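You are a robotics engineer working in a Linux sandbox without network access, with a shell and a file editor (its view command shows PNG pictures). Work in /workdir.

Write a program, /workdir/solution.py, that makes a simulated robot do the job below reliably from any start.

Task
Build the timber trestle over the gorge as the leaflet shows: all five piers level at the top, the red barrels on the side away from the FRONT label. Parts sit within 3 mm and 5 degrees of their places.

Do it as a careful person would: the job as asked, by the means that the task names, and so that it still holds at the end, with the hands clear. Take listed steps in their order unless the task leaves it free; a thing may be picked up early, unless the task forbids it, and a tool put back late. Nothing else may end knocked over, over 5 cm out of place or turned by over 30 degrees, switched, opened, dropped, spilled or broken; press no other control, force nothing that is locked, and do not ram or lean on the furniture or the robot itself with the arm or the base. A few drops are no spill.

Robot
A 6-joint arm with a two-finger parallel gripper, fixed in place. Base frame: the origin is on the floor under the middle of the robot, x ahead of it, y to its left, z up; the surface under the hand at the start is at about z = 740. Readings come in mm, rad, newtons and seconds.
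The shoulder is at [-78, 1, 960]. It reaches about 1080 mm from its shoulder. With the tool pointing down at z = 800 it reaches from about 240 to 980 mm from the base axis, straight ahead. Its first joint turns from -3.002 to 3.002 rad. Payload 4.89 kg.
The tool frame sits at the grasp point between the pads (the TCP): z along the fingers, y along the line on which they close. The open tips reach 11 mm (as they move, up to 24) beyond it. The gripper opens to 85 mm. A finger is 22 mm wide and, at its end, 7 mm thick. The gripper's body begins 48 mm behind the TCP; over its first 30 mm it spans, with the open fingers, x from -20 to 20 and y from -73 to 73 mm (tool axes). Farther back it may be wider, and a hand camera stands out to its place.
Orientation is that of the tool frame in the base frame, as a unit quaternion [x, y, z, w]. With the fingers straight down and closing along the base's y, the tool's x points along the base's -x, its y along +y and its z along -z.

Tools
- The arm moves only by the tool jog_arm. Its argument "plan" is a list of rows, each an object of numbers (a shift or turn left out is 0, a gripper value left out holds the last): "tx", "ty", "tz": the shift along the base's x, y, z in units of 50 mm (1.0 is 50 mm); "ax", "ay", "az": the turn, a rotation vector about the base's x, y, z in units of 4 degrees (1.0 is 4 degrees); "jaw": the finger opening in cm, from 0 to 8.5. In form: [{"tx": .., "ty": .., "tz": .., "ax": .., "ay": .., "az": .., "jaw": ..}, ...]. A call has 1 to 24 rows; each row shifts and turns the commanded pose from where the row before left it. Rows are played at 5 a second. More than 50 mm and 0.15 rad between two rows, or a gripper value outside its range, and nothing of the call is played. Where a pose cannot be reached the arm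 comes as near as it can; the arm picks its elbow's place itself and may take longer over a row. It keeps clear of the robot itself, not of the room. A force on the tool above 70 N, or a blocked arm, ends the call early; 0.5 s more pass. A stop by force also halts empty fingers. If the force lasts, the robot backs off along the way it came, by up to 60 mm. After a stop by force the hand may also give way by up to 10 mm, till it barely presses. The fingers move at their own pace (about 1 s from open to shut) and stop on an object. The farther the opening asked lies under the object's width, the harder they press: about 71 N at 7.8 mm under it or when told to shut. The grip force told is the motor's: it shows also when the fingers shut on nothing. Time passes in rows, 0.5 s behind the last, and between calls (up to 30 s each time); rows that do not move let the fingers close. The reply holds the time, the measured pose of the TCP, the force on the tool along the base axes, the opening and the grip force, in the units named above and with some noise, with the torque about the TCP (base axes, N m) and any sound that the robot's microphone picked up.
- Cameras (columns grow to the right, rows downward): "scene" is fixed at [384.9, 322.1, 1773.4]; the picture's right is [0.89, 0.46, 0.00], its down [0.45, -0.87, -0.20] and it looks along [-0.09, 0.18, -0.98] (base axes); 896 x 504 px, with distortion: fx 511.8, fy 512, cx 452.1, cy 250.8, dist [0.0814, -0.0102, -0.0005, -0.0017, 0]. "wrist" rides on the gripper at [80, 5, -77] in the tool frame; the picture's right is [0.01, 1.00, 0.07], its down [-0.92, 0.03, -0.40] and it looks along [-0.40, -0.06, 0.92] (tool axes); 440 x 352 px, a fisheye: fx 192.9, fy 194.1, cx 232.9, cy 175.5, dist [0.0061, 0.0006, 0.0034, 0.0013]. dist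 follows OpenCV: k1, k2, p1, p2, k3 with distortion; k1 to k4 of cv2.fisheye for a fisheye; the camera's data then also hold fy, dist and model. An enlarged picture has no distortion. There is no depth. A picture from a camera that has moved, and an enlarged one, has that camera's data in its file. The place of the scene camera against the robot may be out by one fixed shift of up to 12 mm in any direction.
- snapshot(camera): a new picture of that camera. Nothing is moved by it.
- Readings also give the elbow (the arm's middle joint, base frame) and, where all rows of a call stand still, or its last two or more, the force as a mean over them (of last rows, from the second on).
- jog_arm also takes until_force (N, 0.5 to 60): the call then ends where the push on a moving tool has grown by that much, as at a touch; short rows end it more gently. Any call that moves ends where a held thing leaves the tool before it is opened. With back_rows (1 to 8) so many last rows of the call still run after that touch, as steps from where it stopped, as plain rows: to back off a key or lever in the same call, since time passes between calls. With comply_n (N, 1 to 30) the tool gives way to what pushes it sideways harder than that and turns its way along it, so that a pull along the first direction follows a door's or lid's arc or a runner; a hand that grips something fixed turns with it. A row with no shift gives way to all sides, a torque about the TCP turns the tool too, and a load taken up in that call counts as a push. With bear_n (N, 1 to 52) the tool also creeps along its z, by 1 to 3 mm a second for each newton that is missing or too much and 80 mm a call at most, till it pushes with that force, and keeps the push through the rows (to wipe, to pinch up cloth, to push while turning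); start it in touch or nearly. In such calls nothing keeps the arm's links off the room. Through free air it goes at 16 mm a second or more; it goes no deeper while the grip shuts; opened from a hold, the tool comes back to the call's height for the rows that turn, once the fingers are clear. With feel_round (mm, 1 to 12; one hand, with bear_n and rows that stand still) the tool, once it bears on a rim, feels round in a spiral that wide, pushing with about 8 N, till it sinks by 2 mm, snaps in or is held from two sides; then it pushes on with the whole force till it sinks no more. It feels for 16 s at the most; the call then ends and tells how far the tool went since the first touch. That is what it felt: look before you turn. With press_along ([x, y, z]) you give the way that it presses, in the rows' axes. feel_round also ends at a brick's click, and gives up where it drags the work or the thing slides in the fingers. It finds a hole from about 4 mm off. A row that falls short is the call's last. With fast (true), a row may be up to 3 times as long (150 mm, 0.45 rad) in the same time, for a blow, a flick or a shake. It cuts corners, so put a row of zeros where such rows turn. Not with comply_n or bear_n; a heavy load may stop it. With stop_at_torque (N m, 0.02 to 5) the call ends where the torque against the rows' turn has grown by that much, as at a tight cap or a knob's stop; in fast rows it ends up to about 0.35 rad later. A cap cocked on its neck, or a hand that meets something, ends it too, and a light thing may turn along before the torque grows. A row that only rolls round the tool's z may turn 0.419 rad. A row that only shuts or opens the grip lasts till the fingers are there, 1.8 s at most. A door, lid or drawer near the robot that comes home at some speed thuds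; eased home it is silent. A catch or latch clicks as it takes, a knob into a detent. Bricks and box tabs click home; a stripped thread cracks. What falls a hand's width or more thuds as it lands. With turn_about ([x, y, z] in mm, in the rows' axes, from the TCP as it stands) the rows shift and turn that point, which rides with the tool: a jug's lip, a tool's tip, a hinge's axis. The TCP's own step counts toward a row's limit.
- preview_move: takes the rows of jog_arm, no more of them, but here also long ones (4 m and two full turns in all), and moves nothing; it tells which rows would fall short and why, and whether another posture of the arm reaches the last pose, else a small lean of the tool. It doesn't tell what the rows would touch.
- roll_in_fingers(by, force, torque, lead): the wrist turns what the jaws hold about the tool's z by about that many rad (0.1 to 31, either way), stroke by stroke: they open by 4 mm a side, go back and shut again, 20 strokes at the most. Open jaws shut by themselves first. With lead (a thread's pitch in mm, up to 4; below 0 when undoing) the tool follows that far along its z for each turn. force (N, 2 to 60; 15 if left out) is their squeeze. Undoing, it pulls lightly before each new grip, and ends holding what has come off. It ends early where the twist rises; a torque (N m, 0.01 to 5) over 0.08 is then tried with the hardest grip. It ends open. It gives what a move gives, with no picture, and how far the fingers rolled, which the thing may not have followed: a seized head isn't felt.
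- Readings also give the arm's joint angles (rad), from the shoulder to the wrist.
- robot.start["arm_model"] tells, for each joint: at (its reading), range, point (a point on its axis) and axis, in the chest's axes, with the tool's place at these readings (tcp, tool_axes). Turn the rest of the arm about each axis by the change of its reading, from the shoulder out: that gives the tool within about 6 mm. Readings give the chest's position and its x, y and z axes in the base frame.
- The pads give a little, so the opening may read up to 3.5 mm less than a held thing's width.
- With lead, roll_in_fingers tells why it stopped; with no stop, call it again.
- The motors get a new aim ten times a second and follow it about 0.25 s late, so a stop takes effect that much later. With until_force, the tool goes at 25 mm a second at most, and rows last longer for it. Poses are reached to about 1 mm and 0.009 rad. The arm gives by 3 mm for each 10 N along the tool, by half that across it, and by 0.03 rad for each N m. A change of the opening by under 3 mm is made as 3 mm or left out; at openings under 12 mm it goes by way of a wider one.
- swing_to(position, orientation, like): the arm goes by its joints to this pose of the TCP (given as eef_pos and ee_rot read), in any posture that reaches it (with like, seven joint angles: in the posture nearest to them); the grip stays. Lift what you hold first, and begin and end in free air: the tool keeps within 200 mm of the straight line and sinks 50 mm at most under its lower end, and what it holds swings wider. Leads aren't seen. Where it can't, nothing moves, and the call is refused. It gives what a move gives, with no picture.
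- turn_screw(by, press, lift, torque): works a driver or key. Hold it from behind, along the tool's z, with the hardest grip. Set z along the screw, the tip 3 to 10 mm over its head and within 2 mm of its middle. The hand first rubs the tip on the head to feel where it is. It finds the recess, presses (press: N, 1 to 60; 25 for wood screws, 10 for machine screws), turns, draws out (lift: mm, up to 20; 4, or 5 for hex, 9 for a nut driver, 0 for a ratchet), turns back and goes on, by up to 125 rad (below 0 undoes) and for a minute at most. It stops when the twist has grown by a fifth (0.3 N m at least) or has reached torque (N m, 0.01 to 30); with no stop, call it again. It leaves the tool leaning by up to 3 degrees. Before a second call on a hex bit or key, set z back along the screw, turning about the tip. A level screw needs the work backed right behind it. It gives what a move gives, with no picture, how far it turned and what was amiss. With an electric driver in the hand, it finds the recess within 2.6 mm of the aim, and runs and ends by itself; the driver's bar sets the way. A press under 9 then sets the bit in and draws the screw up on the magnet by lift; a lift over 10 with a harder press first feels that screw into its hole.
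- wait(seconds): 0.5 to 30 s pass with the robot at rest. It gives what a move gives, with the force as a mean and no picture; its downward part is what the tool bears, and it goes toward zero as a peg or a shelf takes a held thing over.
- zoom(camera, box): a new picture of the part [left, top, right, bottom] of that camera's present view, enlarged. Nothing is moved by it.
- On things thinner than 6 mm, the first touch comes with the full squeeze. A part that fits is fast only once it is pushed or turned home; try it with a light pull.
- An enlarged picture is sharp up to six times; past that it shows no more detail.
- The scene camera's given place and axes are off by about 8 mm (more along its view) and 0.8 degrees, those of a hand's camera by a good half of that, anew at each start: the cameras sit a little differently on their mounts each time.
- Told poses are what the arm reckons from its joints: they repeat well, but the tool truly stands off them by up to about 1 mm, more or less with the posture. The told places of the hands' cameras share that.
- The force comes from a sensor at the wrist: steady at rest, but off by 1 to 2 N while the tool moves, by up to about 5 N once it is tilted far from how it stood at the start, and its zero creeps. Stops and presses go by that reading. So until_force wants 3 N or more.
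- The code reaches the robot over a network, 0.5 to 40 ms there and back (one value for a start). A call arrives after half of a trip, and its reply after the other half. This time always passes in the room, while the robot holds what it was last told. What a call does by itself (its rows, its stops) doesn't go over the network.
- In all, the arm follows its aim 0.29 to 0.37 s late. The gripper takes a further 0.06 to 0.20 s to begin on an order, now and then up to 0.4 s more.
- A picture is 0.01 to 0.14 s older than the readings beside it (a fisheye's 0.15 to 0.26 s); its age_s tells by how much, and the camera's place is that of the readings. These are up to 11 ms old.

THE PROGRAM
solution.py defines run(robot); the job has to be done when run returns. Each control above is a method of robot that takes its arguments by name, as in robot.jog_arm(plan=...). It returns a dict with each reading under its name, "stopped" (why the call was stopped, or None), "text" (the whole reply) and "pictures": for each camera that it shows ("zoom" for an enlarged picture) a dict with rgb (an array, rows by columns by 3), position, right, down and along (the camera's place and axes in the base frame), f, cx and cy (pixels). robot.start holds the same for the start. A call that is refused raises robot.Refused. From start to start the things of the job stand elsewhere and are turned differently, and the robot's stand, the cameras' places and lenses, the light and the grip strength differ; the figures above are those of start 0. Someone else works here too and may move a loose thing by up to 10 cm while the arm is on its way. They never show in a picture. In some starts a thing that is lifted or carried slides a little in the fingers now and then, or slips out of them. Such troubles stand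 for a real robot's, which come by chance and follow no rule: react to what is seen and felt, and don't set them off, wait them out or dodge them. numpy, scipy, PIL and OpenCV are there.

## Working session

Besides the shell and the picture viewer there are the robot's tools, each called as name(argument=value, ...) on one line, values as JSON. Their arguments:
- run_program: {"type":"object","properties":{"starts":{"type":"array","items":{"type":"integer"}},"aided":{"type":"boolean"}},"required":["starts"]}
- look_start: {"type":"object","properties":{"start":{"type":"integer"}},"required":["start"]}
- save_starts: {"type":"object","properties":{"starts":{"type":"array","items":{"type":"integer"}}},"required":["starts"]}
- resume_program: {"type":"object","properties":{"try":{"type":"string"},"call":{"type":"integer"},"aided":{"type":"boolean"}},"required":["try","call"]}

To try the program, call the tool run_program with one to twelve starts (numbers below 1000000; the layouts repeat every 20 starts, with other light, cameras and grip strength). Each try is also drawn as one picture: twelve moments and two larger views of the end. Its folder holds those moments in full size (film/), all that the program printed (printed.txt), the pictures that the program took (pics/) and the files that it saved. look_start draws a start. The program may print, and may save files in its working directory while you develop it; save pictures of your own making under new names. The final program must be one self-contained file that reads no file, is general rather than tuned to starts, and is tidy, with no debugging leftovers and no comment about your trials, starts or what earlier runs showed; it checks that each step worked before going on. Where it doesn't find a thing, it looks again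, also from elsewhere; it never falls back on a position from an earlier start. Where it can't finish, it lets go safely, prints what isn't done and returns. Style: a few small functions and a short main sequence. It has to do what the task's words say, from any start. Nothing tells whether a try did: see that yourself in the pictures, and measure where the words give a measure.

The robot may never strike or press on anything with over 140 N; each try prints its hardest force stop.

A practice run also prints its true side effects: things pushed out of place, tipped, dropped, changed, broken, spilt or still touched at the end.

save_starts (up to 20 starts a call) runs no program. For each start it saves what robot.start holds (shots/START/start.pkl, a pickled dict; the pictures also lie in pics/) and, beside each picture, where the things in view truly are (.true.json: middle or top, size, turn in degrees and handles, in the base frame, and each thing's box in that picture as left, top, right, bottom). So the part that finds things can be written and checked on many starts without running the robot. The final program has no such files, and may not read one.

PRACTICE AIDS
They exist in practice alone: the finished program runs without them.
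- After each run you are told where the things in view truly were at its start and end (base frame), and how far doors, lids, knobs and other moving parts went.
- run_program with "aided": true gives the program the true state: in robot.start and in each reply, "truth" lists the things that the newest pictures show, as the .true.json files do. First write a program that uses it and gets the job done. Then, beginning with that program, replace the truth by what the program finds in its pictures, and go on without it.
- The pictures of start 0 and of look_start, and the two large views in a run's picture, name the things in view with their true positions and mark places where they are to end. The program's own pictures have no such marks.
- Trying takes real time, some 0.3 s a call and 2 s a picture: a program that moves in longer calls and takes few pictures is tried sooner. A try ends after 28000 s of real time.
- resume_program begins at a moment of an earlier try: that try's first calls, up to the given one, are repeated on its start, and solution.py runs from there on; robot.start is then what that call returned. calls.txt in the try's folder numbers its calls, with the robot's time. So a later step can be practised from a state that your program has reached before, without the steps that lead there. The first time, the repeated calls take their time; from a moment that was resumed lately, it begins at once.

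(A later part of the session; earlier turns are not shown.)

```bash
cd /workdir && cat src/4_kit.py src/5_site.py
```

```text
# ---------------------------------------------------------------- finding the kit

TABLE_Z = 740    # roughly; the true height is measured


def station(kit, x, y, z, yaw, lean):
    """A tool pose to look from, given in the kit's frame."""
    return within_reach(shift(*kit[:3, 3]) @ turn(z=yaw_of(kit)) @ shift(x, y, z) @ turn(z=yaw) @ turn(y=-lean) @ DOWN)


def search_gorge(views, frame, reach, yaws, cell):
    """The score, pose and scale of the gorge's best match in pictures taken from one place."""
    edges = EdgeMap([views], frame, -np.array(reach), reach, cell)
    return max(((*found, scale) for scale in (.89, .92, .95, .98, 1.01, 1.04)
                for found in edges.search(Solid(*gorge_shape(), scale, 6.), np.eye(4), yaws, 1)),
               key=lambda found: found[0], default=(0, frame, 1))


def spot_gorge(arm, aside):
    """The gorge's score and rough pose in the scene camera, with the arm swung aside by so many degrees."""
    height, width = arm.robot.start['pictures']['scene']['rgb'].shape[:2]
    x, y, _ = arm.robot.start['eef_pos']
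    ahead = turn(z=np.degrees(np.arctan2(y, x)))
    if aside:
        arm.go(shift(z=max(1080 - arm.aim[2, 3], 0)) @ arm.aim, within_reach(turn(z=aside) @ ahead @ shift(400, 0, 1080) @ DOWN))
    view = View(arm.call('zoom', camera='scene', box=[0, 0, width, height])['pictures']['zoom'])
    score, pose, _ = search_gorge([view], ahead @ shift(650, 0, TABLE_Z + 9) @ turn(z=-90), (750, 500), (-90, 90), 3.)
    return score, pose @ turn(z=180 * (pose[:2, 1] @ pose[:2, 3] < 0))


def measure_gorge(arm, rough):
    """The gorge's pose, scale and share of edges found. Seeing it from all sides also trims the hand camera."""
    gorge, points = Solid(*gorge_shape(), step=4.), grid(np.arange(-200, 201, 20), (-55, 55), (20, 66))
    arm.trim[:] = np.eye(4)
    arm.go(shift(z=max(1050 - arm.aim[2, 3], 0)) @ arm.aim, station(rough, 0, -10, 300, 90, 0))
    views = arm.look(apply(rough, points * (1.2, 1.5, 1)), span=.7)
    _, pose, scale = search_gorge(views, rough, (340, 200), (-10, 10), 2.)
    fits = [fit(gorge, pose @ turn(z=yaw) @ np.diag([scale] * 3 + [1]), views, (5, 5, 10, .6, .6, 2), (2, 1, .5))
            for yaw in (0, 180)]
    pose, eye = max(fits, key=lambda result: result[1])[0], views[0].eye
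    pose = shift(*pose[:3, 3]) @ turn(z=yaw_of(pose)) @ np.diag([scale] * 3 + [1])
    guesses = [shift(*eye) @ np.diag([size] * 3 + [1]) @ shift(*-eye) @ pose for size in np.arange(.92, 1.09, .015)]
    for place in ((-70, -70, 220, 55, 15), (-70, -10, 210, 5, 0), (-210, 0, 220, 90, -15), (0, -130, 170, 90, 28),
                  (210, -10, 220, 90, -5), (70, -20, 200, 178, 0)):
        arm.go(station(pose, *place))
        views += arm.look(apply(pose, points), margin=.03)
        fits = [fit(gorge, guess, views, (3, 3, 3, .01, .01, 1), (3, 2, 1.5)) for guess in guesses]
        pose, support = fit(gorge, max(fits, key=lambda result: result[1])[0], views,
                            (5, 5, 5, .005, .005, 1, 1, 3, 3, 3, .4, .4, .4), (4, 3, 2, 1.2, .7, .5))
        guesses = [pose]
    return shift(*pose[:3, 3]) @ turn(z=yaw_of(pose)), norm(pose[:3, 0]), support


def find_kit(arm):
    """The kit's pose and scale."""
    for aside, least in ((0, .46), (-30, .42), (30, .35), (-50, 0)):
        score, rough = spot_gorge(arm, aside)
        print('spot', aside, score)  #DEV
        if score > least:
            pose, scale, support = measure_gorge(arm, rough)
            print('gorge support', support)  #DEV
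            if support > .5:
                return pose, scale
    raise Trouble('the gorge was not found')


def survey(arm, kit, count):
    """Pictures of the board and the table around it, by station; each spot shows from two or more.
    Each survey, by its count, looks from other places."""
    stations, reach = [], 560 + 60 * (count > 0)
    for k, x in enumerate(np.linspace(400, -400, 6) + (0, 40, -40)[count % 3]):
        y = (-105, -10)[(k + count) % 2]
        arm.go(station(kit, x, y, 310, 90, -8 - y / 10))
        area = grid(np.linspace(max(x - 240, -reach), min(x + 240, reach), 13), np.linspace(260 - reach, 170, 13), (0,))
        stations.append(arm.look(apply(kit, area), span=.85, margin=.06))
    return stations


# ---------------------------------------------------------------- the parts and their places

@dataclass(eq=False)
class Grip:
    point: tuple
    axis: np.ndarray         # along which the fingers close
    cost: float
    reach: float = np.inf    # they take only what lies this near the point along the axis
    square: bool = True      # the pads lie flat, so the part does not turn as they shut


@dataclass(eq=False)
class Kind:
    name: str
    solid: Solid
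    least: float           # the share of its edges that has to show
    depth: float = 0.      # how far it goes into its seat
    grips: tuple = ()
    layer: int = 0         # parts of a higher layer cover it
    symmetry: int = 1      # about its z
    topples: tuple = ()    # rotation vectors of the other ways in which it can lie
    flips: tuple = ()      # rotation vectors after which it looks much the same
    clues: tuple = ()      # these give votes for or against its lying the way up that it seems to
    mimics: tuple = ()     # shifts after which it looks much the same
    teeter: float = 0.     # let go when rolled by so many degrees, it still falls back
    redness: float = -1.   # the least log(red / green) of its faces
    hue_play: float = .11  # how far the light shifts its tint
    tint = None            # known once it has been seen closely

    def __post_init__(self):
        self.twins = [turn(z=360 * k / self.symmetry) for k in range(self.symmetry)]
        self.rests = [turn(*rest) for rest in ((), *self.topples)]

    def has_colour(self, tints):
        return (tints[..., 0] > self.redness) & (self.tint is None or norm(tints - self.tint, axis=-1) < self.hue_play)

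    def near_colour(self, view, size=13):
        return cv2.dilate(cv2.medianBlur(self.has_colour(view.tints).astype(np.uint8), 3), np.ones((size, size)))

    def sifted(self, view):
        """The view with only those edges left that have its colour beside them."""
        view = copy(view)
        view.tensor = view.tensor * self.near_colour(view, 7)[..., None]
        return view

    def lying(self, rest):
        """The pose in which it lies that way on z = 0, with its middle over the origin."""
        pose = rest @ shift(*-self.solid.middle)
        return shift(z=-apply(pose, self.solid.corners)[:, 2].min()) @ pose


@dataclass(eq=False)
class Part:
    kind: Kind
    pose: np.ndarray
    score: float = 0.

    @property
    def body(self):
        return self.kind.solid, self.pose

    @property
    def middle(self):
        return apply(self.pose, self.kind.solid.middle)

    @property
    def points(self):
        return apply(self.pose, self.kind.solid.points)

    def turned(self, *vector):
        """The part turned about its middle and its own axes, with its lowest point as high as before."""
        middle = shift(*self.kind.solid.middle)
        part = Part(self.kind, self.pose @ middle @ turn(*vector) @ inv(middle))
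        return Part(self.kind, shift(z=self.points[:, 2].min() - part.points[:, 2].min()) @ part.pose)

    def rolled(self, angle):
        """The part rolled about its own x on what it lies on."""
        way = np.cross(self.pose[:3, 0], Z) * np.radians(angle) * np.ptp(self.points[:, 2]) / 2
        return Part(self.kind, shift(*way) @ self.turned(angle).pose)

    def tints(self, views, screens=()):
        """The colours that the pictures show on its faces."""
        at, normals = apply(self.pose, self.kind.solid.skin[:, 0]), self.kind.solid.skin[:, 1] @ self.pose[:3, :3].T
        tints = [np.zeros((1, 2))]
        for view in views:
            if (seen := view.sees(at, screens, (unit(view.eye - at) * normals).sum(1) > .3)).any():
                tints.append(sample(view.tints, view.project(at[None, seen]))[0])
        return np.vstack(tints)

    def colour_share(self, views, screens=()):
        return self.kind.has_colour(self.tints(views, screens)).mean()

    def overlaps(self, other):
        at, normals = self.kind.solid.skin.transpose(1, 0, 2)
        inside, corners = apply(inv(other.pose) @ self.pose, at - 2 * normals), other.kind.solid.corners
        return ((inside > corners.min(0) - 1) & (inside < corners.max(0) + 1)).all(1).mean() > .25

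    def miss(self, place):
        """How far it is from a place, in mm and in degrees."""
        angle = min(norm(turn_of(inv(place.pose @ twin) @ self.pose)) for twin in self.kind.twins)
        if self.kind.symmetry > 2:
            angle = tilt_of(inv(place.pose) @ self.pose)
        return np.array([norm(self.middle - place.middle), angle])


def strip_along(part, view, screens, y, z, half):
    """The brightness of a strip along a face or a corner of a stringer, in 1 x 0.1 mm cells, as far as it is well seen."""
    middle, extent = part.kind.solid.middle, np.ptp(part.kind.solid.corners, axis=0) / 2
    line = apply(part.pose, middle + extent * grid(np.arange(-1, 1, 1 / extent[0]), (y,), (z,)))
    facing = all(side * way > .3 for side, way in zip((y, z), unit((apply(inv(part.pose), view.eye) - middle)[1:])) if side)
    across = np.arange(-half, half, .1)[:, None] * unit(np.cross(line[0] - view.eye, part.pose[:3, 0]))
    line = line[view.sees(line, screens, facing & (norm(line - view.eye, axis=1) < 240))]
    return sample(view.rgb, view.project(line[:, None] + across)).mean(2) if len(line) > 45 else None


def bevel_clues(part, view, screens):
    """A stringer's lower corners are bevelled: they show two lines where the upper ones show one."""
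    for y, z in product((-1, 1), (-1, 1)):
        if (strip := strip_along(part, view, screens, y, z, 3.5)) is not None:
            steps = abs(np.diff(np.sqrt(strip.mean(0))))
            first = steps[20:50].argmax() + 20
            second = steps[abs(abs(np.arange(len(steps)) - first) - 16.5) < 3].max()
            yield z * max(1 - second / (.12 * steps[first]), -1)


def bolt_clues(part, view, screens):
    """A stringer has small dark bolt heads on its sides only."""
    y, z = max(((1, 0), (-1, 0), (0, 1), (0, -1)), key=part.pose[2, 1:3].dot)
    if (strip := strip_along(part, view, screens, y, z, 2.5)) is not None:
        darkness = 1 - strip[3:-3] / np.minimum(strip[:-6], strip[6:]).clip(1)
        yield (abs(y) - abs(z)) * np.clip(10 * (darkness.max() - .17), -1, 1)


def hole_clues(part, view, screens):
    """A barrel's lower end has a dark hole in the middle."""
    for end in (-1, 1):
        z = max(end * part.kind.solid.corners[:, 2].max(), 0)
        rings = apply(part.pose, lathe([(1, z), (4.5, z)], 12))
        if end * unit(apply(inv(part.pose), view.eye))[2] > .35 and view.sees(rings, screens).all():
            inner, outer = sample(view.rgb, view.project(rings.reshape(12, 2, 3))).mean((0, 2))
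            yield end * np.clip(6 * (inner / outer - .85), -1, 1)


def scaled_kind(scale, name, shape, least, depth, grips, **more):
    grips = [replace(grip, point=scale * np.array(grip.point), reach=scale * grip.reach) for grip in grips]
    return Kind(name, Solid(*shape, scale), least, scale * depth, grips, **more)


def pier_kind(scale, rank):
    name, top, plain = ('shortest', 'short', 'medium', 'tall', 'tallest')[rank], pier_height(rank), rank not in (2, 3)
    grips = [Grip((0, 0, top - 3.5), X, 0), *[Grip((0, y, z), X, 4) for y in (-30, 0, 30) for z in (top - 3.5, 5)],
             *[Grip((0, y, top / 2), Z, 9) for y in (-23, 0, 23)],
             *[Grip((x, y, z), Y, 12, 19, False) for x in (-1.5, 1.5) for y in (-26, 26) for z in range(25, top - 20, 5)]]
    grips += [Grip((0, 0, top - 3.5), Y, 5)] if plain else [Grip((x, PIN_Y, top + 1.5), Y, abs(x), 15) for x in (-9, -7.5, 7.5, 9)]
    return scaled_kind(scale, f'{name} pier', pier_shape(rank), .27, 9, grips,
                       symmetry=1 + plain, topples=[(0, 90), (0, -90)][plain:])


def abutment_kind(scale):
    grips = [Grip((0, 0, 17), Y, 0), *[Grip((0, y, 17), X, 1 + abs(y) / 8) for y in (-16, 0, 16)],
             *[Grip((-6, y, 24), Z, 8) for y in (-16, 16)]]
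    return scaled_kind(scale, 'abutment', abutment_shape(), .38, 6.3, grips,
                       topples=[(0, 90), (0, -90), (90,), (-90,)], hue_play=.2)


def stringer_kind(scale):
    grips = [Grip((x, y, z), apply(turn(roll + slant), Y), abs(abs(x) - 84) / 20 + abs(slant) / 4, square=not slant)
             for x in range(-140, 141, 56) for slant in (0, -15, 15, -24, 24)
             for roll, y, z in ((0, 0, 9.5), (90, -2.5, 6), (180, 0, 2.5), (270, 2.5, 6))]
    rolls = [(90,), (180,), (270,)]
    return scaled_kind(scale, 'stringer', stringer_shape(), .47, 16.5, grips, layer=1, symmetry=2, topples=rolls, flips=rolls,
                       mimics=[shift(*side * way) for side in (-1, 1) for way in (5 * X, 10 * X, 3 * Y, 3 * Z)],
                       clues=[bevel_clues, bolt_clues], teeter=21, hue_play=.18)


def deck_kind(scale):
    grips = [grip for x in range(-60, 61, 20) for grip in
             (Grip((x, 0, 9.5), Y, abs(x) / 20), *[Grip((x, y, 13.4), Y, 8 + abs(x) / 10, 8) for y in (-22, 22)])]
    return scaled_kind(scale, 'deck', deck_shape(), .45, 7, grips, layer=2, symmetry=2,
                       mimics=[shift(scale * k * 84 / 9) for k in (-1, -.5, .5, 1)], hue_play=.15)


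def barrel_kind(scale):
    grips = [Grip((0, 0, z), apply(turn(z=yaw), X), abs(z - 10.5)) for yaw in (0, -20, 20) for z in (7.5, 10.5, 13)]
    grips += [Grip((0, y, 9.5), apply(turn(y=slant), X), 8 + y, square=False) for y in (0, 2) for slant in np.arange(1, 8) * 22.5]
    return scaled_kind(scale, 'barrel', barrel_shape(), .5, 6.7, grips, layer=2, symmetry=18,
                       topples=[(90,)], flips=[(180,)], clues=[hole_clues], teeter=20, redness=.45, hue_play=.7)


def leaflet_steps(scale):
    """The kind of part and its pose in the kit's frame for each step, in the leaflet's order."""
    def place(x, y, z, yaw=0):
        return shift(x * scale, y * scale, z * scale) @ turn(z=yaw)

    def pier(rank):
        return pier_kind(scale, rank), place(SOCKET_X[rank], 0, CAP_Z - pier_height(rank))

    abutment, stringer, deck, barrel = abutment_kind(scale), stringer_kind(scale), deck_kind(scale), barrel_kind(scale)
    return [pier(4), (abutment, place(-KEY_X, 0, BANK_Z)), (abutment, place(KEY_X, 0, BANK_Z, 180)),
            pier(2), pier(3), pier(0), pier(1),
            *[(stringer, place(0, y, CAP_Z)) for y in (16, -16)],
            *[(deck, place(x, 0, CAP_Z + 7)) for x in (-87.2, 87.2)],
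            *[(barrel, place(SOCKET_X[rank], PIN_Y, CAP_Z + 3)) for rank in (2, 3)]]


CARRIERS = {11: 3, 12: 4}    # the barrels' steps, and those of the piers that they stand on


def best_of(parts):
    return max(parts, key=lambda part: part.score)


def by_score(parts):
    return sorted(parts, key=lambda part: -part.score)


def distinct(parts):
    """The parts by falling score, without those that overlap a better one."""
    kept = []
    for part in by_score(parts):
        if not any(part.overlaps(better) for better in kept):
            kept.append(part)
    return kept


UNMOVED = (1, 1, .7, .5, 1, 1), (1.5, 1, .5)    # the spread and blurs for a part that should be where it was


class Site:
    """What is known of the table: the board, the gorge, its places, the parts in them and the loose parts."""

    def __init__(self, kit, scale):
        self.kit, self.scale, self.loose, self.built, self.surveys = kit, scale, [], {}, 0
        self.failures = []     # the tool poses at which a grasp did not work
        self.left_at = None    # where a part last left the fingers
        self.gorge = Part(Kind('gorge', Solid(*gorge_shape(), scale), .4), kit)
        self.holders, self.board = Solid(*holders_shape(), scale), Solid([BOARD], scale=scale)
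        self.table = scale * BOARD[:, 2].min()
        self.places = [Part(kind, kit @ pose) for kind, pose in leaflet_steps(scale)]
        self.carriers = {self.places[k]: (self.places[j], inv(self.places[j].pose) @ self.places[k].pose)
                         for k, j in CARRIERS.items()}

    def parts(self):
        return [*self.loose, *self.built.values()]

    def bodies(self, *without):
        return [(self.holders, self.kit), *(part.body for part in (self.gorge, *self.parts()) if part not in without)]

    def top_layer(self):
        """The filled places that nothing is built on, with their parts."""
        top = max((place.kind.layer for place in self.built), default=0)
        return {place: part for place, part in self.built.items() if place.kind.layer == top}

    def loosen(self, part):
        self.built = {place: other for place, other in self.built.items() if other is not part}
        self.loose = [other for other in self.loose if other is not part] + [part]

    def empty(self):
        return [place for k, place in enumerate(self.places) if place not in self.built and k in OPT.get('only', range(13))]  #DEV
        return [place for place in self.places if place not in self.built]

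    def missing(self):
        return Counter(place.kind for place in self.places) - Counter(part.kind for part in self.parts())

    def match(self, part, views, spread=(4, 4, 2, 3, 3, 5), blurs=(3, 2, 1.2, .7, .5), axes=np.eye(4), start=None):
        start = part.pose if start is None else start
        return Part(part.kind, *fit(part.kind.solid, start, views, spread, blurs, self.bodies(part), axes))

    def measure(self, part, views, spread, axes=np.eye(4), start=None):
        """A close match. Strong edges nearby can draw a wide search off, so narrow ones go first."""
        blurs = (2.5, 1.5, 1, .6, .4, .3, .3)
        matches = [self.match(part, views, spread, blurs[first:], axes, start) for first in (4, 2, 0)]
        return max(matches, key=lambda match: match.score - .015 * matches.index(match))

    def among_mimics(self, part, seen, views, blurs):
        """A match of a part, or a better one in a pose that looks much the same."""
        if not part.kind.mimics:
            return seen
        sifted, spread = [part.kind.sifted(view) for view in views], (2, 2, 1, 1, 1, 1)
        same, *others = (self.match(part, sifted, spread, blurs, start=seen.pose @ mimic) for mimic in (shift(), *part.kind.mimics))
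        if others: print('  mimics %.2f' % same.score, *('%.2f' % other.score for other in others)) if part in self.loose else 0  #DEV
        other = best_of(others)
        return self.match(part, views, spread, blurs, start=other.pose) if other.score > same.score + .01 else seen

    def follow_gorge(self, pose):
        """The gorge stands loose: it takes its places and what is built along."""
        moved = pose @ inv(self.gorge.pose)
        for part in (self.gorge, *self.places, *self.built.values()):
            part.pose = moved @ part.pose

    def settled(self, part):
        """The part as it comes to rest on the board and the table."""
        points, middle = part.points[part.points[:, 2] < part.middle[2]], part.middle
        on_board = self.board.contains(apply(inv(self.kit), points) * (1, 1, 0) - Z)
        gaps, lever = points[:, 2] - self.kit[2, 3] - self.table * ~on_board, points - middle
        outer = ConvexHull(np.c_[lever[:, :2], gaps], qhull_options='QJ').vertices
        rise, *tip = linprog([1, 0, 0], np.c_[-np.ones(len(outer)), -lever[outer, 1], lever[outer, 0]], gaps[outer],
                             bounds=[(None, None), (-.2, .2), (-.2, .2)]).x
        return Part(part.kind, shift(*middle + rise * Z) @ turn(*np.degrees(tip)) @ shift(*-middle) @ part.pose)

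    def is_propped(self, part):
        return (self.settled(part).miss(part) > (4, 8)).any()

    def at_rest(self, part, seen, views):
        """A close match of a part, laid flat on the board or the table if it fits about as well so."""
        if self.is_propped(seen):
            return seen
        resting = self.measure(part, views, (2, 2, 1, .1, .1, 2), start=self.settled(seen).pose)
        return resting if resting.score > seen.score - .05 else seen

    def right_way_up(self, part, views):
        """The match of a part or of one of its flips that fits best and has the most clues for it."""
        ways = []
        for start in (part.turned(*flip).pose for flip in ((), *part.kind.flips)):
            way = self.at_rest(part, self.measure(part, views, (3, 3, 2, 4, 2, 3), start, start), views)
            votes = [vote for clue, view in product(part.kind.clues, views) for vote in clue(way, view, self.bodies(part))]
            print('   t%.0f %.2f %+.1f/%d' % (tilt_of(way.pose), way.score, sum(votes), len(votes)), end='')  #DEV
            ways.append(replace(way, score=way.score + .04 * sum(votes) + .02 * way.pose[2, 2]))
        return best_of(ways)

    def guesses(self, kind, views):
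        """Parts of this kind that might explain the edges in pictures taken from one place."""
        x = apply(inv(self.kit), views[0].eye)[0]
        edges, found = EdgeMap([views], self.kit, (x - 340, -340), (x + 340, 180), 2.,
                               lambda view: view.unhidden(self.bodies()) * kind.near_colour(view)), []
        for rest in kind.rests[:1] if kind.topples == kind.flips else kind.rests:
            yaws = 0, 360 / (kind.symmetry if rest is kind.rests[0] else 1)
            parts = [Part(kind, pose, score) for score, pose in edges.search(kind.solid, kind.lying(rest), yaws, 25)]
            found += distinct(part for part in parts if part.colour_share(views) > .35)
        for part in by_score(found)[:4]:
            sight = (part.middle - views[0].eye) / (part.middle - views[0].eye)[2]
            yield from (Part(kind, shift(*drop * sight) @ part.pose) for drop in (0, self.table))
            yield self.settled(Part(kind, shift(*self.table / 3 * sight) @ part.pose))

    def polished(self, part, stations):
        """A rough match slid along its length to where it fits best. It scores less if it does not rest
        on the board or the table, or is not seen whole from two places."""
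        views = sum(stations, [])
        slid = [self.match(Part(part.kind, part.pose @ shift(x)), views) for x in range(-27, 28, 9)]
        free = self.among_mimics(part, best_of(slid), views, (2, 1.2, .7, .5))
        resting = self.match(self.settled(free), views, (2, 2, .5, .3, .3, 1), (1.5, 1, .5))
        part = resting if resting.score > .8 * free.score else Part(part.kind, free.pose, .8 * free.score)
        sightings = sum(np.any([view.frames(part.points) for view in station], 0) for station in stations)
        return Part(part.kind, part.pose, part.score * np.minimum(sightings / 2, 1).mean())

    def accept(self, parts, views, margin=0.):
        """Adds the best of these matches to the loose parts, as far as they are wanted and likely."""
        for part in by_score(parts):
            wanted = part.kind in self.missing() and part.score > part.kind.least + margin
            if wanted and not any(map(part.overlaps, self.parts())) and part.colour_share(views, self.bodies()) > .45:
                self.loose.append(part)

    def check_built(self, views):
        """Empties the places of the top layer whose parts are no longer seen in them."""
        for place, part in self.top_layer().items():
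            seen = self.match(part, views, *UNMOVED)
            if seen.score < .9 * part.kind.least or seen.miss(place)[0] > 2.8:
                print('  unbuilt', part.kind.name, seen.score, seen.miss(place))  #DEV
                del self.built[place]

    def recall(self, views):
        """Looks for the parts where they last were, in the empty places and, for piers, in the holders.
        Gives the matches."""
        empty = self.empty()
        empty = [place for place in self.places if place not in self.built]  #DEV
        held = [Part(place.kind, self.kit @ shift(x * self.scale) @ turn(z=yaw))
                for place in empty if 'pier' in place.kind.name for x in HOLDER_X for yaw in (0, 180)]
        known, self.loose = self.loose, []
        likely = [self.match(part, views, *UNMOVED) for part in known + empty + held]
        for part in likely[:len(known)]:
            part.score *= 1.15
        self.accept(likely, views, .06)
        return likely

    def lying_parts(self, kind, stations):
        """Parts of this kind that might lie on the board or the table."""
        views = sum(stations, [])
        rough = distinct(self.match(guess, views) for station in stations for guess in self.guesses(kind, station))
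        return [self.polished(part, stations) for part in rough[:6]]
```

```bash
cd /workdir && cat src/6_plan.py
```

```text
# ---------------------------------------------------------------- planning

BALL = 62 * unit(grid((-1, 0, 1), (-1, 0, 1), (-1, 0)))
PAD_SPOTS = ((0, 6.5, 0), (0, 3.5, 1.5), (8.5, 2.5, 4), (-8.5, 2.5, 4))    # across the pad, from its tip, cost
NO_LOAD = np.zeros((0, 3))


class Room:
    """The heights of everything around the kit but some parts, in mm squares."""

    def __init__(self, site, *without):
        self.site, self.back, self.tried = site, shift(900, 700) @ inv(site.kit), {}
        heights = self.heights = np.full((1800, 1200), site.table, np.float32)
        self.heights[555:1245, 800:] = np.minimum(2 * np.arange(400), 265)    # the leaflet leans back in here
        for solid, pose in ((site.board, site.kit), *site.bodies(*without)):
            for hull in solid.hulls:
                self.add(hull, self.back @ pose)
        self.widened = lru_cache(None)(lambda margin: cv2.dilate(heights, np.ones((2 * margin + 1,) * 2)))

    def add(self, hull, pose):
        corners, planes = apply(pose, hull.points)[:, :2], hull.equations @ inv(pose)
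        (x0, y0), (x1, y1) = np.clip([corners.min(0), corners.max(0) + 2], 0, self.heights.shape).astype(int)
        upper, patch = planes[:, 2] > -1e-9, self.heights[x0:x1, y0:y1]
        levels = (.5 - planes[:, 3:] - planes[:, :2] @ grid(range(x0, x1), range(y0, y1)).T) / (planes[:, 2:3] + 1e-9)
        top, bottom = levels[upper].min(0), levels[~upper].max(0)
        np.maximum(patch, np.where(top > bottom, top - .5, -np.inf).reshape(patch.shape), out=patch)

    def gaps(self, points, margin):
        """How far the points are above whatever lies within `margin` to their sides."""
        x, y, z = apply(self.back, points).T
        return z - self.widened(margin)[x.round().clip(0, 1799).astype(int), y.round().clip(0, 1199).astype(int)]

    def covers(self, part):
        at, normals = part.kind.solid.skin.transpose(1, 0, 2)
        return (self.gaps(apply(part.pose, at - 2 * normals), 0) < -8).mean() > .012

    def hand_gap(self, tool, opening, margin, load=NO_LOAD):
        joints = (wrist_joints(tool)[0][:, None] + BALL).reshape(-1, 3)
        return self.gaps(np.vstack([apply(tool, hand_solid(round(opening)).points), apply(tool, load), joints]), margin).min()

    def stops(self, kind):
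        """Ways to put a part down where it rests firmly, is easy to reach and has little around it."""
        site = self.site
        spots = apply(self.back @ site.kit, site.scale * grid(range(-380, 381, 8), range(-198, 80, 8), (0,)))
        stretch = abs(norm(apply(inv(self.back), spots) - SHOULDER, axis=1) - 620)
        for rest, yaw in product(kind.rests, range(0, 360, 45)):
            pose = inv(site.kit) @ site.settled(Part(kind, site.kit @ turn(z=yaw) @ kind.lying(rest))).pose
            points = apply(pose, [*kind.solid.corners, *kind.solid.skin[:150, 0]])
            cells, z = tuple((spots[:, None] + points)[..., :2].astype(int).T), points[:, 2:]
            level = (self.widened(3)[cells] - z).max(0)
            levers = np.array([apply(turn(z=angle), points)[:, :1] for angle in range(0, 360, 45)])
            footing, full = ((levers * touch).max(1).min(0) for touch in (self.heights[cells] - z > level - 1.5, z < 1.5))
            around = sum((self.widened(margin)[cells].max(0) - level) * 15 / margin for margin in (12, 25, 70))
            firm = (footing >= min(14, .9 * full)) & (abs(level - 8) < 9)
            overhang = (self.widened(3)[cells] < level - 6).mean(0)
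            bother = np.where(firm, around + level * z.max() / 10 + stretch / 20 + 100 * overhang, np.inf)
            if bother.min() < np.inf:
                yield Part(kind, inv(self.back) @ shift(*spots[bother.argmin(), :2], level[bother.argmin()]) @ pose)

    def ledges(self, kind):
        """Ways to lay a stringer from bank to bank in front of the piers, where a finger can be under it."""
        spot = self.site.gorge.pose @ shift(0, -49.5 * self.site.scale, (BANK_Z + .5) * self.site.scale)
        return [Part(kind, spot @ kind.lying(rest)) for rest in kind.rests if kind.name == 'stringer']


@dataclass(eq=False)
class Grasp:
    pose: np.ndarray    # of the tool, in the part's frame
    width: float
    play: float         # by how much the rest of the part lets the jaws open
    cost: float
    square: bool


def grasp_at(kind, grip, tips, cost):
    """The grasp with the finger tips at about this pose, or None if the part does not fit into the hand."""
    x, y, z = apply(inv(tips), kind.solid.points).T
    between = y[(abs(x) < 11) & (z < 0) & (abs(y) < grip.reach)]
    if not len(between) or (width := np.ptp(between)) > 78:
        return None
    middle = between.min() + width / 2
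    outside = abs(y - middle) - width / 2
    play = (outside - np.where(z < -6, 15, 7))[(abs(x) < 12.5) & (z < 0) & (abs(y) > grip.reach)].min(initial=84.9 - width)
    if play < 6 or ((abs(x) < 23) & ((z < -65) | (z < -34) & (outside > 1))).any():
        return None
    end_unseen = ((x - 80) / (z + 101)).max() > .35
    return Grasp(tips @ shift(0, middle, -tip_reach(width)), width, play, grip.cost + cost + 2 * end_unseen, grip.square)


@lru_cache(None)
def grasps_of(kind):
    """The ways to hold a kind of part, and as arrays their poses, their costs and which are square."""
    grasps = []
    for grip, side, angle in product(kind.grips, (1, -1), range(0, 360, 10)):
        ahead, pose = apply(turn(*angle * grip.axis), np.eye(3)[abs(grip.axis).argmin()]), shift(*grip.point)
        pose[:3, :3] = np.transpose([np.cross(side * grip.axis, ahead), side * grip.axis, ahead])
        grasps += filter(None, (grasp_at(kind, grip, pose @ shift(across, 0, depth), cost) for across, depth, cost in PAD_SPOTS))
    return grasps, *map(np.array, zip(*((grasp.pose, grasp.cost, grasp.square) for grasp in grasps)))


def jaw_room(room, tool, grasp):
    """By how much the jaws can be open beyond a grasp's width at this pose; 0 if the hand cannot go there."""
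    before, width = tool @ shift(z=-30), grasp.width
    if room.hand_gap(tool, width, 1) > .5 and all(map(reachable, (tool, before, shift(z=30) @ tool))):
        for extra, margin, gap in ((14, 5, 1.5), (10, 2, 1), (6, 1, 0)):
            if extra <= grasp.play and all(room.hand_gap(pose, width + extra, margin) > gap for pose in (tool, before)):
                return extra
    return 0


def tightness(room, tool, grasp):
    """The effort for the lack of room around the fingers and of the wrist's range at this pose."""
    key = tool.round(2).tobytes(), round(grasp.width)
    if key not in room.tried:
        extra = jaw_room(room, tool, grasp)
        room.tried[key] = 18 / extra - 18 / 14 + 9 / (posture(tool)[2] + 2) if extra else np.inf
    return room.tried[key]


def best_grasp(room, stays, square=False):
    """The effort and the easiest grasp in which a part can be held at all these stays."""
    grasps, poses, costs, squares = grasps_of(stays[0].kind)
    tools = np.array([stay.pose for stay in stays])[:, None] @ poses
    lean = np.degrees(np.arccos(-tools[..., 2, 2].clip(-1, 1)))
    camera_behind = tools[..., :3, 0] @ room.site.kit[:3, 1]
    efforts = lean / (4 + 8 * squares) + (lean / 30) ** 2 + .3 * camera_behind
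    efforts[lean > 69.5] = np.inf
    for failed in room.site.failures:
        efforts += 6 * np.exp(-(norm((tools - failed)[..., :3, 2:], axis=2) @ (2.5, .05)) ** 2)
    camera_low = np.maximum(-tools[-1, :, 2, 0] - .2, 0)
    efforts = efforts.sum(0) + efforts[-1] + 25 * camera_low + np.where(squares >= square, costs, np.inf)
    best = np.inf, None
    for k in np.argsort(efforts):
        if (effort := efforts[k]) >= best[0]:
            break
        for tool in tools[:, k]:
            effort += effort < best[0] and tightness(room, tool, grasps[k])
        if effort < best[0]:
            best = effort, replace(grasps[k])
    return best


@dataclass(eq=False)
class Move:
    effort: float
    grasp: Grasp
    start: Part    # the part, turned to the twin that the grasp is meant for
    seat: Part
    rest: Part     # where the part settles when it is let go in that seat


def easiest(room, part, seat, square=False):
    starts = [Part(part.kind, part.pose @ twin) for twin in part.kind.twins]
    return min((Move(*best_grasp(room, [start, seat], square), start, seat, seat) for start in starts), key=lambda move: move.effort)


def effort_left(room, stop, place):
    """How hard it is to get on from a stop: least to the place itself, more if only into the air above it."""
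    direct, aloft = (easiest(room, stop, Part(place.kind, shift(z=z) @ place.pose), square=True).effort for z in (0, 100))
    return min(direct, 100 + aloft, 200 + tilt_of(stop.pose))


def plan(room, part, place):
    """The easiest move that brings a part to its place if that is due, or else to a stop from which it is nearer."""
    kind, due = part.kind, place is room.site.empty()[0]
    best = easiest(room, part, place, square=True) if due else Move(np.inf, None, part, place, place)
    if not best.grasp and best_grasp(room, [part])[1]:
        stops = [stop for stop in (*room.stops(kind), *room.ledges(kind)) if (stop.miss(part) > 20).any()]
        onward = {stop: effort_left(room, stop, place) for stop in stops}
        for stop, roll in product(sorted(stops, key=onward.get), {0, kind.teeter, -kind.teeter}):
            if (effort := onward[stop] + abs(roll) / 4) < best.effort:
                move = easiest(room, part, stop.rolled(roll), square=roll != 0)
                best = min(best, replace(move, effort=move.effort + effort, rest=stop), key=lambda move: move.effort)
    return best


def hindrance(site, part):
    """Another part that lies on this one or keeps the hand from it, or None."""
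    def is_free(*gone):
        room = Room(site, part, *gone)
        return not room.covers(part) and best_grasp(room, [part])[1]

    def distance(other):
        return norm(other.points[::15, None] - part.points[::15], axis=2).min()

    others = sorted((other for other in (*site.loose, *site.top_layer().values()) if other is not part), key=distance)
    return None if is_free() else next(filter(is_free, others[:4]), None)
```

```bash
cd /workdir && cat src/7_work.py src/8_main.py
```

```text
# ---------------------------------------------------------------- handling

IN_PLACE = (2.2, 3.5)    # mm, degrees
LANE_Y = -135


def crossing(room, opening, start, goal, load):
    """Poses above start and goal, as low as may be, with a free way between them."""
    for height in np.arange(0, 420, 10) + min(start[2, 3], goal[2, 3]):
        ends = [within_reach(shift(z=max(height - pose[2, 3], 0)) @ pose) for pose in (start, goal)]
        if all(room.hand_gap(pose, opening, 12, load) > 12 for pose in path(*ends, step=20.)):
            break
    return ends


def travel(arm, room, goal, load=NO_LOAD):
    """Goes up, across and down to the goal. A load goes along the front of the gorge, not over what is built."""
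    kit, poses, stages = room.site.kit, [arm.aim], [goal]
    (x0, y0, z0), (x1, y1, z1) = apply(inv(kit), [arm.aim[:3, 3], goal[:3, 3]])
    if len(load) and abs(x1 - x0) > 45:
        stages = [shift(*kit[:3, :3] @ (0, min(LANE_Y - y, 0), min(z0 - z, 0))) @ pose
                  for pose, y, z in ((arm.aim, y0, z0), (goal, y1, z1))] + stages
    for stage in stages:
        poses += crossing(room, arm.opening, poses[-1], stage, load)
    if len(load): dev_drop(arm, room.site, poses)  #DEV
    arm.go(*poses, goal, step=25. if len(load) else 35.)


def go_beside(arm, room, tool, aside, up, load=NO_LOAD):
    """Goes to a free place above a tool pose and along its closing line, counted towards the front."""
    side = np.sign((apply(room.site.kit, (0, -300, 0)) - tool[:3, 3]) @ tool[:3, 1] + .01)
    pose = within_reach(shift(z=up) @ tool @ shift(y=aside * side))
    travel(arm, room, within_reach(shift(z=max(15 - room.hand_gap(pose, arm.opening, 12, load), 0)) @ pose), load)


def track_place(arm, site, place):
    """Measures what a place lies on: the gorge around it or, for a barrel, the pier's platform."""
    if place in site.carriers:
        below, offset = site.carriers[place]
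        base, reach, spread = site.built[below], 22, (1, 1, .3, .2, .7, .3)
    else:
        base, reach, spread = site.gorge, place.kind.solid.radius + 60, (2, 2, .5, .01, .01, .5)
    near = norm((base.points - place.middle) * (1, 1, base is not site.gorge), axis=1) < reach
    views = arm.look(base.points[near], span=1., margin=.03)
    seen = site.measure(base, views, spread, base.pose)
    note('gorge', views, site, base.pose, seen, 'n%d score %.2f off %s %.2f' % (len(views), seen.score, (apply(seen.pose @ inv(base.pose), place.middle) - place.middle).round(1), yaw_of(seen.pose @ inv(base.pose))))  #DEV
    if seen.score < seen.kind.least:
        raise Trouble(f'the {base.kind.name} is not where it was')
    if base is site.gorge:
        site.follow_gorge(seen.pose)
    else:
        place.pose = seen.pose @ offset


def inspect(arm, site, part, tool):
    """Measures a part from two places above a tool pose; a long one from two above each end."""
    room, views, tool = Room(site), [], upright(tool)
    along = apply(inv(tool), part.points)[:, 0]
    near, far = tool @ shift(max(along.max() - 100, 0)), tool @ shift(along.min() - 30)
    for end, aside, up in ((far, -45, 60), (far, 50, 70), (near, 55, 75), (near, -40, 55))[2 * (np.ptp(along) < 250):]:
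        go_beside(arm, room, end, aside, up)
        views += arm.look(part.points[abs(apply(inv(end), part.points)[:, 0] - 60) < 150])
    seen = site.among_mimics(part, site.measure(part, views, (3, 3, 2, 2, 2, 3)), views, (1.5, 1, .6, .4, .3, .3))
    seen = site.at_rest(part, seen, views)
    note('inspect', views, site, part.pose, seen, 'n%d score %.2f moved %s' % (len(views), seen.score, seen.miss(part).round(1)))  #DEV
    if seen.score < part.kind.least + .06 or seen.colour_share(views, site.bodies(part)) < .35:
        site.loose.remove(part)
        raise Trouble('it is not where it was')
    part.pose, part.kind.tint = seen.pose, np.median(seen.tints(views, site.bodies(part)), 0)


def tell_sides(arm, site, part):
    """Looks at a part from all around to tell which way up it lies."""
    room, views, middle = Room(site), [], apply(inv(site.kit), part.middle)
    arm.jaws(0)
    for x, y, lean in ((-100, 80, 0), (45, -10, 0), (100, 80, 0), (20, 130, -25)):
        go_beside(arm, room, station(site.kit, *middle + (x, y, 0), 90, lean), 0, 50)
        views += arm.look(part.points[norm(part.points - part.middle, axis=1) < 80], span=.6)
    before = part.pose  #DEV
    part.pose = site.right_way_up(part, views).pose
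    note('sides', views, site, before, part, '-> %.0f' % tilt_of(part.pose))  #DEV


def size_up(arm, site, part, place):
    """Looks at a part closely, and gives the plan for it."""
    room = Room(site, part)
    if part.kind.flips and (site.surveys > 1 or tilt_of(part.pose) > 30) and (part.miss(place) > IN_PLACE).any():
        tell_sides(arm, site, part)
    for _ in range(3):
        move = plan(room, part, place)
        if not move.grasp:
            inspect(arm, site, part, station(site.kit, *apply(inv(site.kit), part.middle), 90, 0))
            if (move := plan(room, part, place)).grasp is None:
                raise Trouble('the hand cannot get at it')
        part.pose, tool = move.start.pose, move.start.pose @ move.grasp.pose
        print('  plan: width %.1f cost %.1f at %s lean %.0f -> %.0f, to place %s' % (move.grasp.width, move.grasp.cost, apply(move.grasp.pose, (0, 0, tip_reach(move.grasp.width))).round(), tilt_of(tool @ DOWN), tilt_of(move.seat.pose @ move.grasp.pose @ DOWN), move.seat.miss(place).round()))  #DEV
        arm.jaws(move.grasp.width + jaw_room(room, tool, move.grasp))
        inspect(arm, site, part, tool)
        if (part.miss(move.start) < (2.5, 4)).all():
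            return move
    raise Trouble('it could not be measured')


def pick_up(arm, site, part, grasp):
    tool = part.pose @ grasp.pose
    travel(arm, Room(site), tool @ shift(z=-34))
    arm.home_in(tool @ shift(z=-28))
    site.failures.append(tool)
    if arm.move(tool, step=5., until_force=12) and norm((arm.tool - tool)[:3, 3]) > 2.5:
        raise Trouble('the fingers met something')
    arm.jaws(grasp.width - 6.5)
    print('  width %.1f of %.1f, force %.0f' % (arm.opening, grasp.width, arm.reading['finger_force']))  #DEV
    if not arm.holds(grasp.width):
        raise Trouble('the fingers did not shut on it')
    off = inv(site.failures.pop()) @ arm.tool
    grasp.pose = grasp.pose @ shift(off[0, 3], 0, off[2, 3]) @ turn(y=turn_of(off)[1])


def slid_part(site, part, tool, opening, views):
    """The best match of a held part among the ways it can slide between the pads; short and downward ones are likelier."""
    tips = tool @ shift(z=tip_reach(opening) - 7)

    def likelihood(match):
        sideways = norm((match.pose @ inv(part.pose) @ tips - tips)[:2, 3])
        return match.score - .02 * np.log1p(match.miss(part).sum() / 2) - .012 * max(sideways - 2, 0)

    def best(bases, slides, spread, blurs):
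        return max((site.match(part, views, spread, blurs, tool, tips @ shift(x, 0, z) @ turn(y=angle) @ inv(tips) @ base.pose)
                    for base, (x, z, angle) in product(bases, slides)), key=likelihood)

    rough = best([part], grid((-6, 0, 6), (-4, 0, 4, 8), (-16, -8, 0, 8, 16)), (3, .2, 2, .2, 4, .2), (2, 1.2, .7, .4))
    return best([part, rough], grid((-1.5, 0, 1.5), (-1.5, 0, 1.5), (-1, 0, 1)), (1.5, .4, 1.5, .5, 1, .4), (.8, .5, .3, .3))


def measure_grasp(arm, site, part, grasp):
    """Sees how the part sits in the fingers."""
    part.pose = arm.tool @ inv(grasp.pose)
    views = arm.look(part.points, span=.5, margin=.07)
    t = time.process_time()  #DEV
    seen = slid_part(site, part, arm.tool, arm.opening, views)
    note('held', views, site, arm.tool @ inv(grasp.pose), seen, 'n%d %.0fs score %.2f slid %s %s' % (len(views), time.process_time() - t, seen.score, (inv(arm.tool) @ seen.pose - inv(grasp.pose))[:3, 3].round(1), turn_of(inv(arm.tool) @ seen.pose @ grasp.pose).round(1)))  #DEV
    if seen.score < .28:
        raise Trouble('it has slid off the pads')
    part.pose, grasp.pose = seen.pose, inv(seen.pose) @ arm.tool


def let_go(arm, room, grasp):
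    """Takes the pressure off, opens, and rises."""
    arm.go(arm.tool)
    arm.jaws(grasp.width + max(jaw_room(room, arm.tool, grasp), 5))
    arm.go(arm.aim @ shift(z=-30), step=10.)


def withdraw(arm, site):
    """Lowers what is still held until it rests on something, opens a little and backs out."""
    if arm.loaded:
        arm.move(shift(z=site.kit[2, 3] + 12 - arm.aim[2, 3]) @ arm.aim, step=5., until_force=6)
    arm.jaws(arm.opening + (16 if arm.loaded else 8))
    arm.move(within_reach(arm.aim @ shift(z=-30)), step=10.)


def set_down(arm, site, part, grasp, seat):
    """Carries the held part to a seat, lowers it until it sits there, and lets go."""
    room, depth, in_bridge = Room(site, part), part.kind.depth, seat in site.places
    for nudge, aside in ((0, 27), (0, 38), (1.8, 32), (-1.8, 27)):
        arm.go(shift(z=30) @ arm.aim, step=10.)
        load = apply(inv(grasp.pose), part.kind.solid.points)
        go_beside(arm, room, seat.pose @ grasp.pose, aside, depth + 16, load)
        if grasp.square:
            measure_grasp(arm, site, part, grasp)
        if in_bridge:
            track_place(arm, site, seat)
        tool = shift(*nudge * np.cross((seat.pose @ grasp.pose)[:3, 1], Z)) @ seat.pose @ grasp.pose
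        travel(arm, room, shift(z=depth + 16) @ tool, apply(inv(grasp.pose), part.kind.solid.points))
        arm.home_in(*(shift(z=depth + height) @ tool for height in (12, 8, 4)))
        part.pose = arm.tool @ inv(grasp.pose); print('  hover: off', abs(part.points - seat.points)[:, :2].max(0).round(1), end='')  #DEV
        stop = arm.move(shift(z=-3) @ tool, step=2., until_force=9)
        print('  down: off', (arm.tool - tool)[:3, 3].round(1), turn_of(arm.tool @ inv(tool)).round(1), arm.reading['force'], str(stop)[15:30])  #DEV
        if not arm.holds(grasp.width):
            raise Trouble('it slipped out of the fingers')
        if arm.tool[2, 3] < tool[2, 3] + 1.8 or not in_bridge:
            part.pose = seat.pose
            return let_go(arm, room, grasp)
    raise Trouble('it does not go into its seat')


def put_aside(arm, site, part, grasp, origin):
    """Puts the held part down on a free spot, or else where it came from."""
    room = Room(site, part)
    stops = (stop for stop in room.stops(part.kind) if tilt_of(stop.pose @ grasp.pose @ DOWN) < 66
             and jaw_room(room, stop.pose @ grasp.pose, grasp))
    set_down(arm, site, part, grasp, next(stops, origin))


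def bring(arm, site, part, grasp, seat):
    """Moves a part to a seat. One that is down in it already, but askew, is only pushed straight."""
    origin = replace(part)
    pick_up(arm, site, part, grasp)
    if (part.miss(seat) < (8, 8)).all() and abs(part.middle - seat.middle)[2] < 1.5:
        arm.move(seat.pose @ grasp.pose, step=1., until_force=9)
        part.pose = arm.tool @ inv(grasp.pose)
        return let_go(arm, Room(site, part), grasp)
    try:
        set_down(arm, site, part, grasp, seat)
    except Trouble:
        print('  !! at %s' % (apply(inv(site.kit), arm.tool[:3, 3]).round()), arm.opening, arm.reading['finger_force'], arm.reading.get('sound'))  #DEV
        if arm.loaded:
            put_aside(arm, site, part, grasp, origin)
        raise
    finally:
        site.left_at = apply(arm.tool @ inv(grasp.pose), part.kind.solid.middle)


def advance(arm, site, part, place):
    """Brings a part to a place or a step nearer, and sees where it is then."""
    move = size_up(arm, site, part, place)
    if (part.miss(move.seat) > IN_PLACE).any():
        bring(arm, site, part, move.grasp, move.seat)
        part.pose = move.rest.pose @ inv(move.seat.pose) @ part.pose
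        inspect(arm, site, part, move.seat.pose @ move.grasp.pose)
    if move.seat is place and place not in site.carriers:
        track_place(arm, site, place)
    print('  miss', part.miss(place).round(1))  #DEV
    if (part.miss(place) < IN_PLACE).all():
        site.loose.remove(part)
        site.built[place] = part


def part_for(site, place):
    """The loose part for a place: one that lies free, if possible on the gorge already, and is easy to take."""
    def rank(part):
        room, away = Room(site, part), (abs(apply(inv(site.gorge.pose), part.middle)[:2]) > (200, 65)).any()
        return room.covers(part), away, easiest(room, part, place, square=True).effort, part.miss(place)[0]

    parts = [part for part in site.loose if part.kind is place.kind]
    if not parts:
        raise Trouble('it was not found')
    return min(parts, key=rank)


def fill(arm, site, place):
    """Advances a part for this place, after putting aside what is in the way."""
    part = part_for(site, place)
    if other := part.miss(place)[0] > 8 and hindrance(site, part):
        print('  hindered by', other.kind.name)  #DEV
        site.loosen(other)
        advance(arm, site, other, replace(next(own for own in site.places if own.kind is other.kind)))
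    advance(arm, site, part, place)


# ---------------------------------------------------------------- taking stock

def tumbles(kind):
    """Poses on z = 0 that tip a part in all clearly different ways."""
    corners, kept = kind.solid.corners - kind.solid.middle, []
    for rest in (*kind.rests, *(turn(*tip) for tip in sorted(grid(*[range(-180, 180, 6)] * 2), key=norm))):
        heights = np.array([apply(rest @ twin, corners)[:, 2] for twin in kind.twins])
        if not kept or abs(heights[:, None] - kept).max(2).min() > min(18, kind.solid.radius / 2):
            kept.append(heights[0])
            yield kind.lying(rest)


def tumbled_parts(site, kind, stations, spot):
    """Parts of this kind that might lie in any way on top of other things near a spot in the kit's frame."""
    def best(parts, slack, count):
        gaps = ((part, room.gaps(part.points, 1)) for part in by_score(parts))
        return islice((part for part, gap in gaps
                       if gap.min() < slack and np.median(gap) > -slack and part.colour_share(views) > .35), count)

    room, views, reach = Room(site), sum(stations, []), 140 + kind.solid.radius
    edges = EdgeMap(stations, site.kit, spot[:2] - reach, np.minimum(spot[:2] + reach, (np.inf, 130)), 2.5,
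                    lambda view: view.unexplained(site.bodies()) * kind.near_colour(view))
    rests = [shift(z=level) @ rest for rest, level in product(tumbles(kind), range(0, 115, 16))]
    found = [Part(kind, pose, score) for rest in rests if apply(rest, kind.solid.corners)[:, 2].max() < 170
             for score, pose in edges.search(kind.solid, rest, (0, 360), 3)]
    rough = [site.match(part, views, (5, 5, 8, 12, 12, 6), (4, 3, 2, 1.2)) for part in best(found, 14, 30)]
    LOG.append((found, rough))  #DEV
    return list(best([site.match(part, views) for part in best(rough, 8, 8)], 4, 3))


def look_closer(arm, site, spot):
    """Pictures from four stations around a spot in the kit's frame."""
    stations, area = [], spot * (1, 1, 0) + grid(range(-160, 161, 20), range(-160, 161, 20), (0, 60))
    for x, y, lean in ((-80, -10, 0), (-70, 130, -15), (80, 120, -15), (70, 0, 0)):
        arm.go(station(site.kit, spot[0] + x, min(spot[1] + y, 90), 260, 90, lean))
        stations.append(arm.look(apply(site.kit, area), span=.7, margin=.05))
    return stations


def refind_gorge(arm, site, views):
    seen = site.measure(site.gorge, views, (4, 4, .3, .01, .01, 1))
    print('  gorge in survey %.2f' % seen.score, seen.miss(site.gorge).round(1))  #DEV
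    if seen.score < .3:
        pose, _, score = measure_gorge(arm, site.gorge.pose)
        seen = Part(seen.kind, pose, score)
    if seen.score < .3:
        raise Trouble('the gorge was not found')
    site.follow_gorge(seen.pose)


def take_stock(arm, site):
    """Looks over the whole table for the gorge and all parts."""
    arm.move(within_reach(shift(z=max(site.kit[2, 3] + 250 - arm.aim[2, 3], 0)) @ arm.aim))
    stations = survey(arm, site.kit, site.surveys)
    site.surveys += 1
    note('survey', sum(stations, []), site, None, None, '', sizes=[len(s) for s in stations])  #DEV
    refind_gorge(arm, site, sum(stations, []))
    site.check_built(sum(stations, []))
    likely, close = site.recall(sum(stations, [])), []
    if site.missing() and site.left_at is not None:
        spot = apply(inv(site.kit), site.left_at)
        close = look_closer(arm, site, spot)
        note('close', sum(close, []), site, None, None, str(spot.round()), sizes=[len(s) for s in close], spot=spot)  #DEV
    for kind in sorted(site.missing(), key=lambda kind: -len(kind.solid.edges)):
        tumbled = tumbled_parts(site, kind, close, spot) if close else []
        site.accept([part for part in likely if part.kind is kind] + site.lying_parts(kind, stations) + tumbled,
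                    sum(stations + close, []))
    print('missing', [k.name for k in site.missing()], [(p.kind.name, apply(inv(site.kit), p.middle).round().tolist(), round(tilt_of(p.pose)), round(float(p.score), 2)) for p in site.loose if p not in likely])  #DEV


# ---------------------------------------------------------------- the job

TRIES_PER_PLACE = 12


def attempt(step, arm, site, *more):
    """Whether a step worked out. If not, the hand gets clear."""
    try:
        step(arm, site, *more)
        return True
    except Trouble as trouble:
        print(f'Trouble: {trouble}')
        TROUBLES.append('%s: %s @%d' % (more[0].kind.name if more else 'stock', str(trouble)[:45], arm.calls))  #DEV
        withdraw(arm, site)
        return False


def build(arm, site):
    """Fills the places in the leaflet's order. Takes stock first, after any trouble and at the end."""
    tries, all_known = Counter(), False
    while all_known or any(attempt(take_stock, arm, site) for _ in range(3)):
        empty = site.empty()
        if not empty:
            return
        tries[empty[0]] += 1
        if tries[empty[0]] > OPT.get('tries', 99): raise Trouble('gave up')  #DEV
        if tries[empty[0]] > TRIES_PER_PLACE:
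            raise Trouble(f'the {empty[0].kind.name} could not be placed')
        print(f'Next: the {empty[0].kind.name}')
        print('  call', arm.calls, 't %.0f' % (time.time() - T0)); STEP[:] = [site.places.index(empty[0])]  #DEV
        all_known = attempt(fill, arm, site, empty[0]) and bool(site.empty())
    raise Trouble('the table could not be looked over')


def run(robot):
    arm, site = Arm(robot), None
    dev_start(robot)  #DEV
    try:
        site = Site(*find_kit(arm))
        build(arm, site)
        print('The trestle is built.')
    except Trouble as trouble:
        undone = [place.kind.name for place in site.empty()] if site else ['all parts']
        print(f'Stopped, as {trouble}. Not placed: {", ".join(undone) or "nothing"}.')
    arm.move(within_reach(shift(z=150) @ arm.aim))
    print(' ' * 2500, 'BUILT', len(site.built), TROUBLES, 't %.0f' % (time.time() - T0))  #DEV
```

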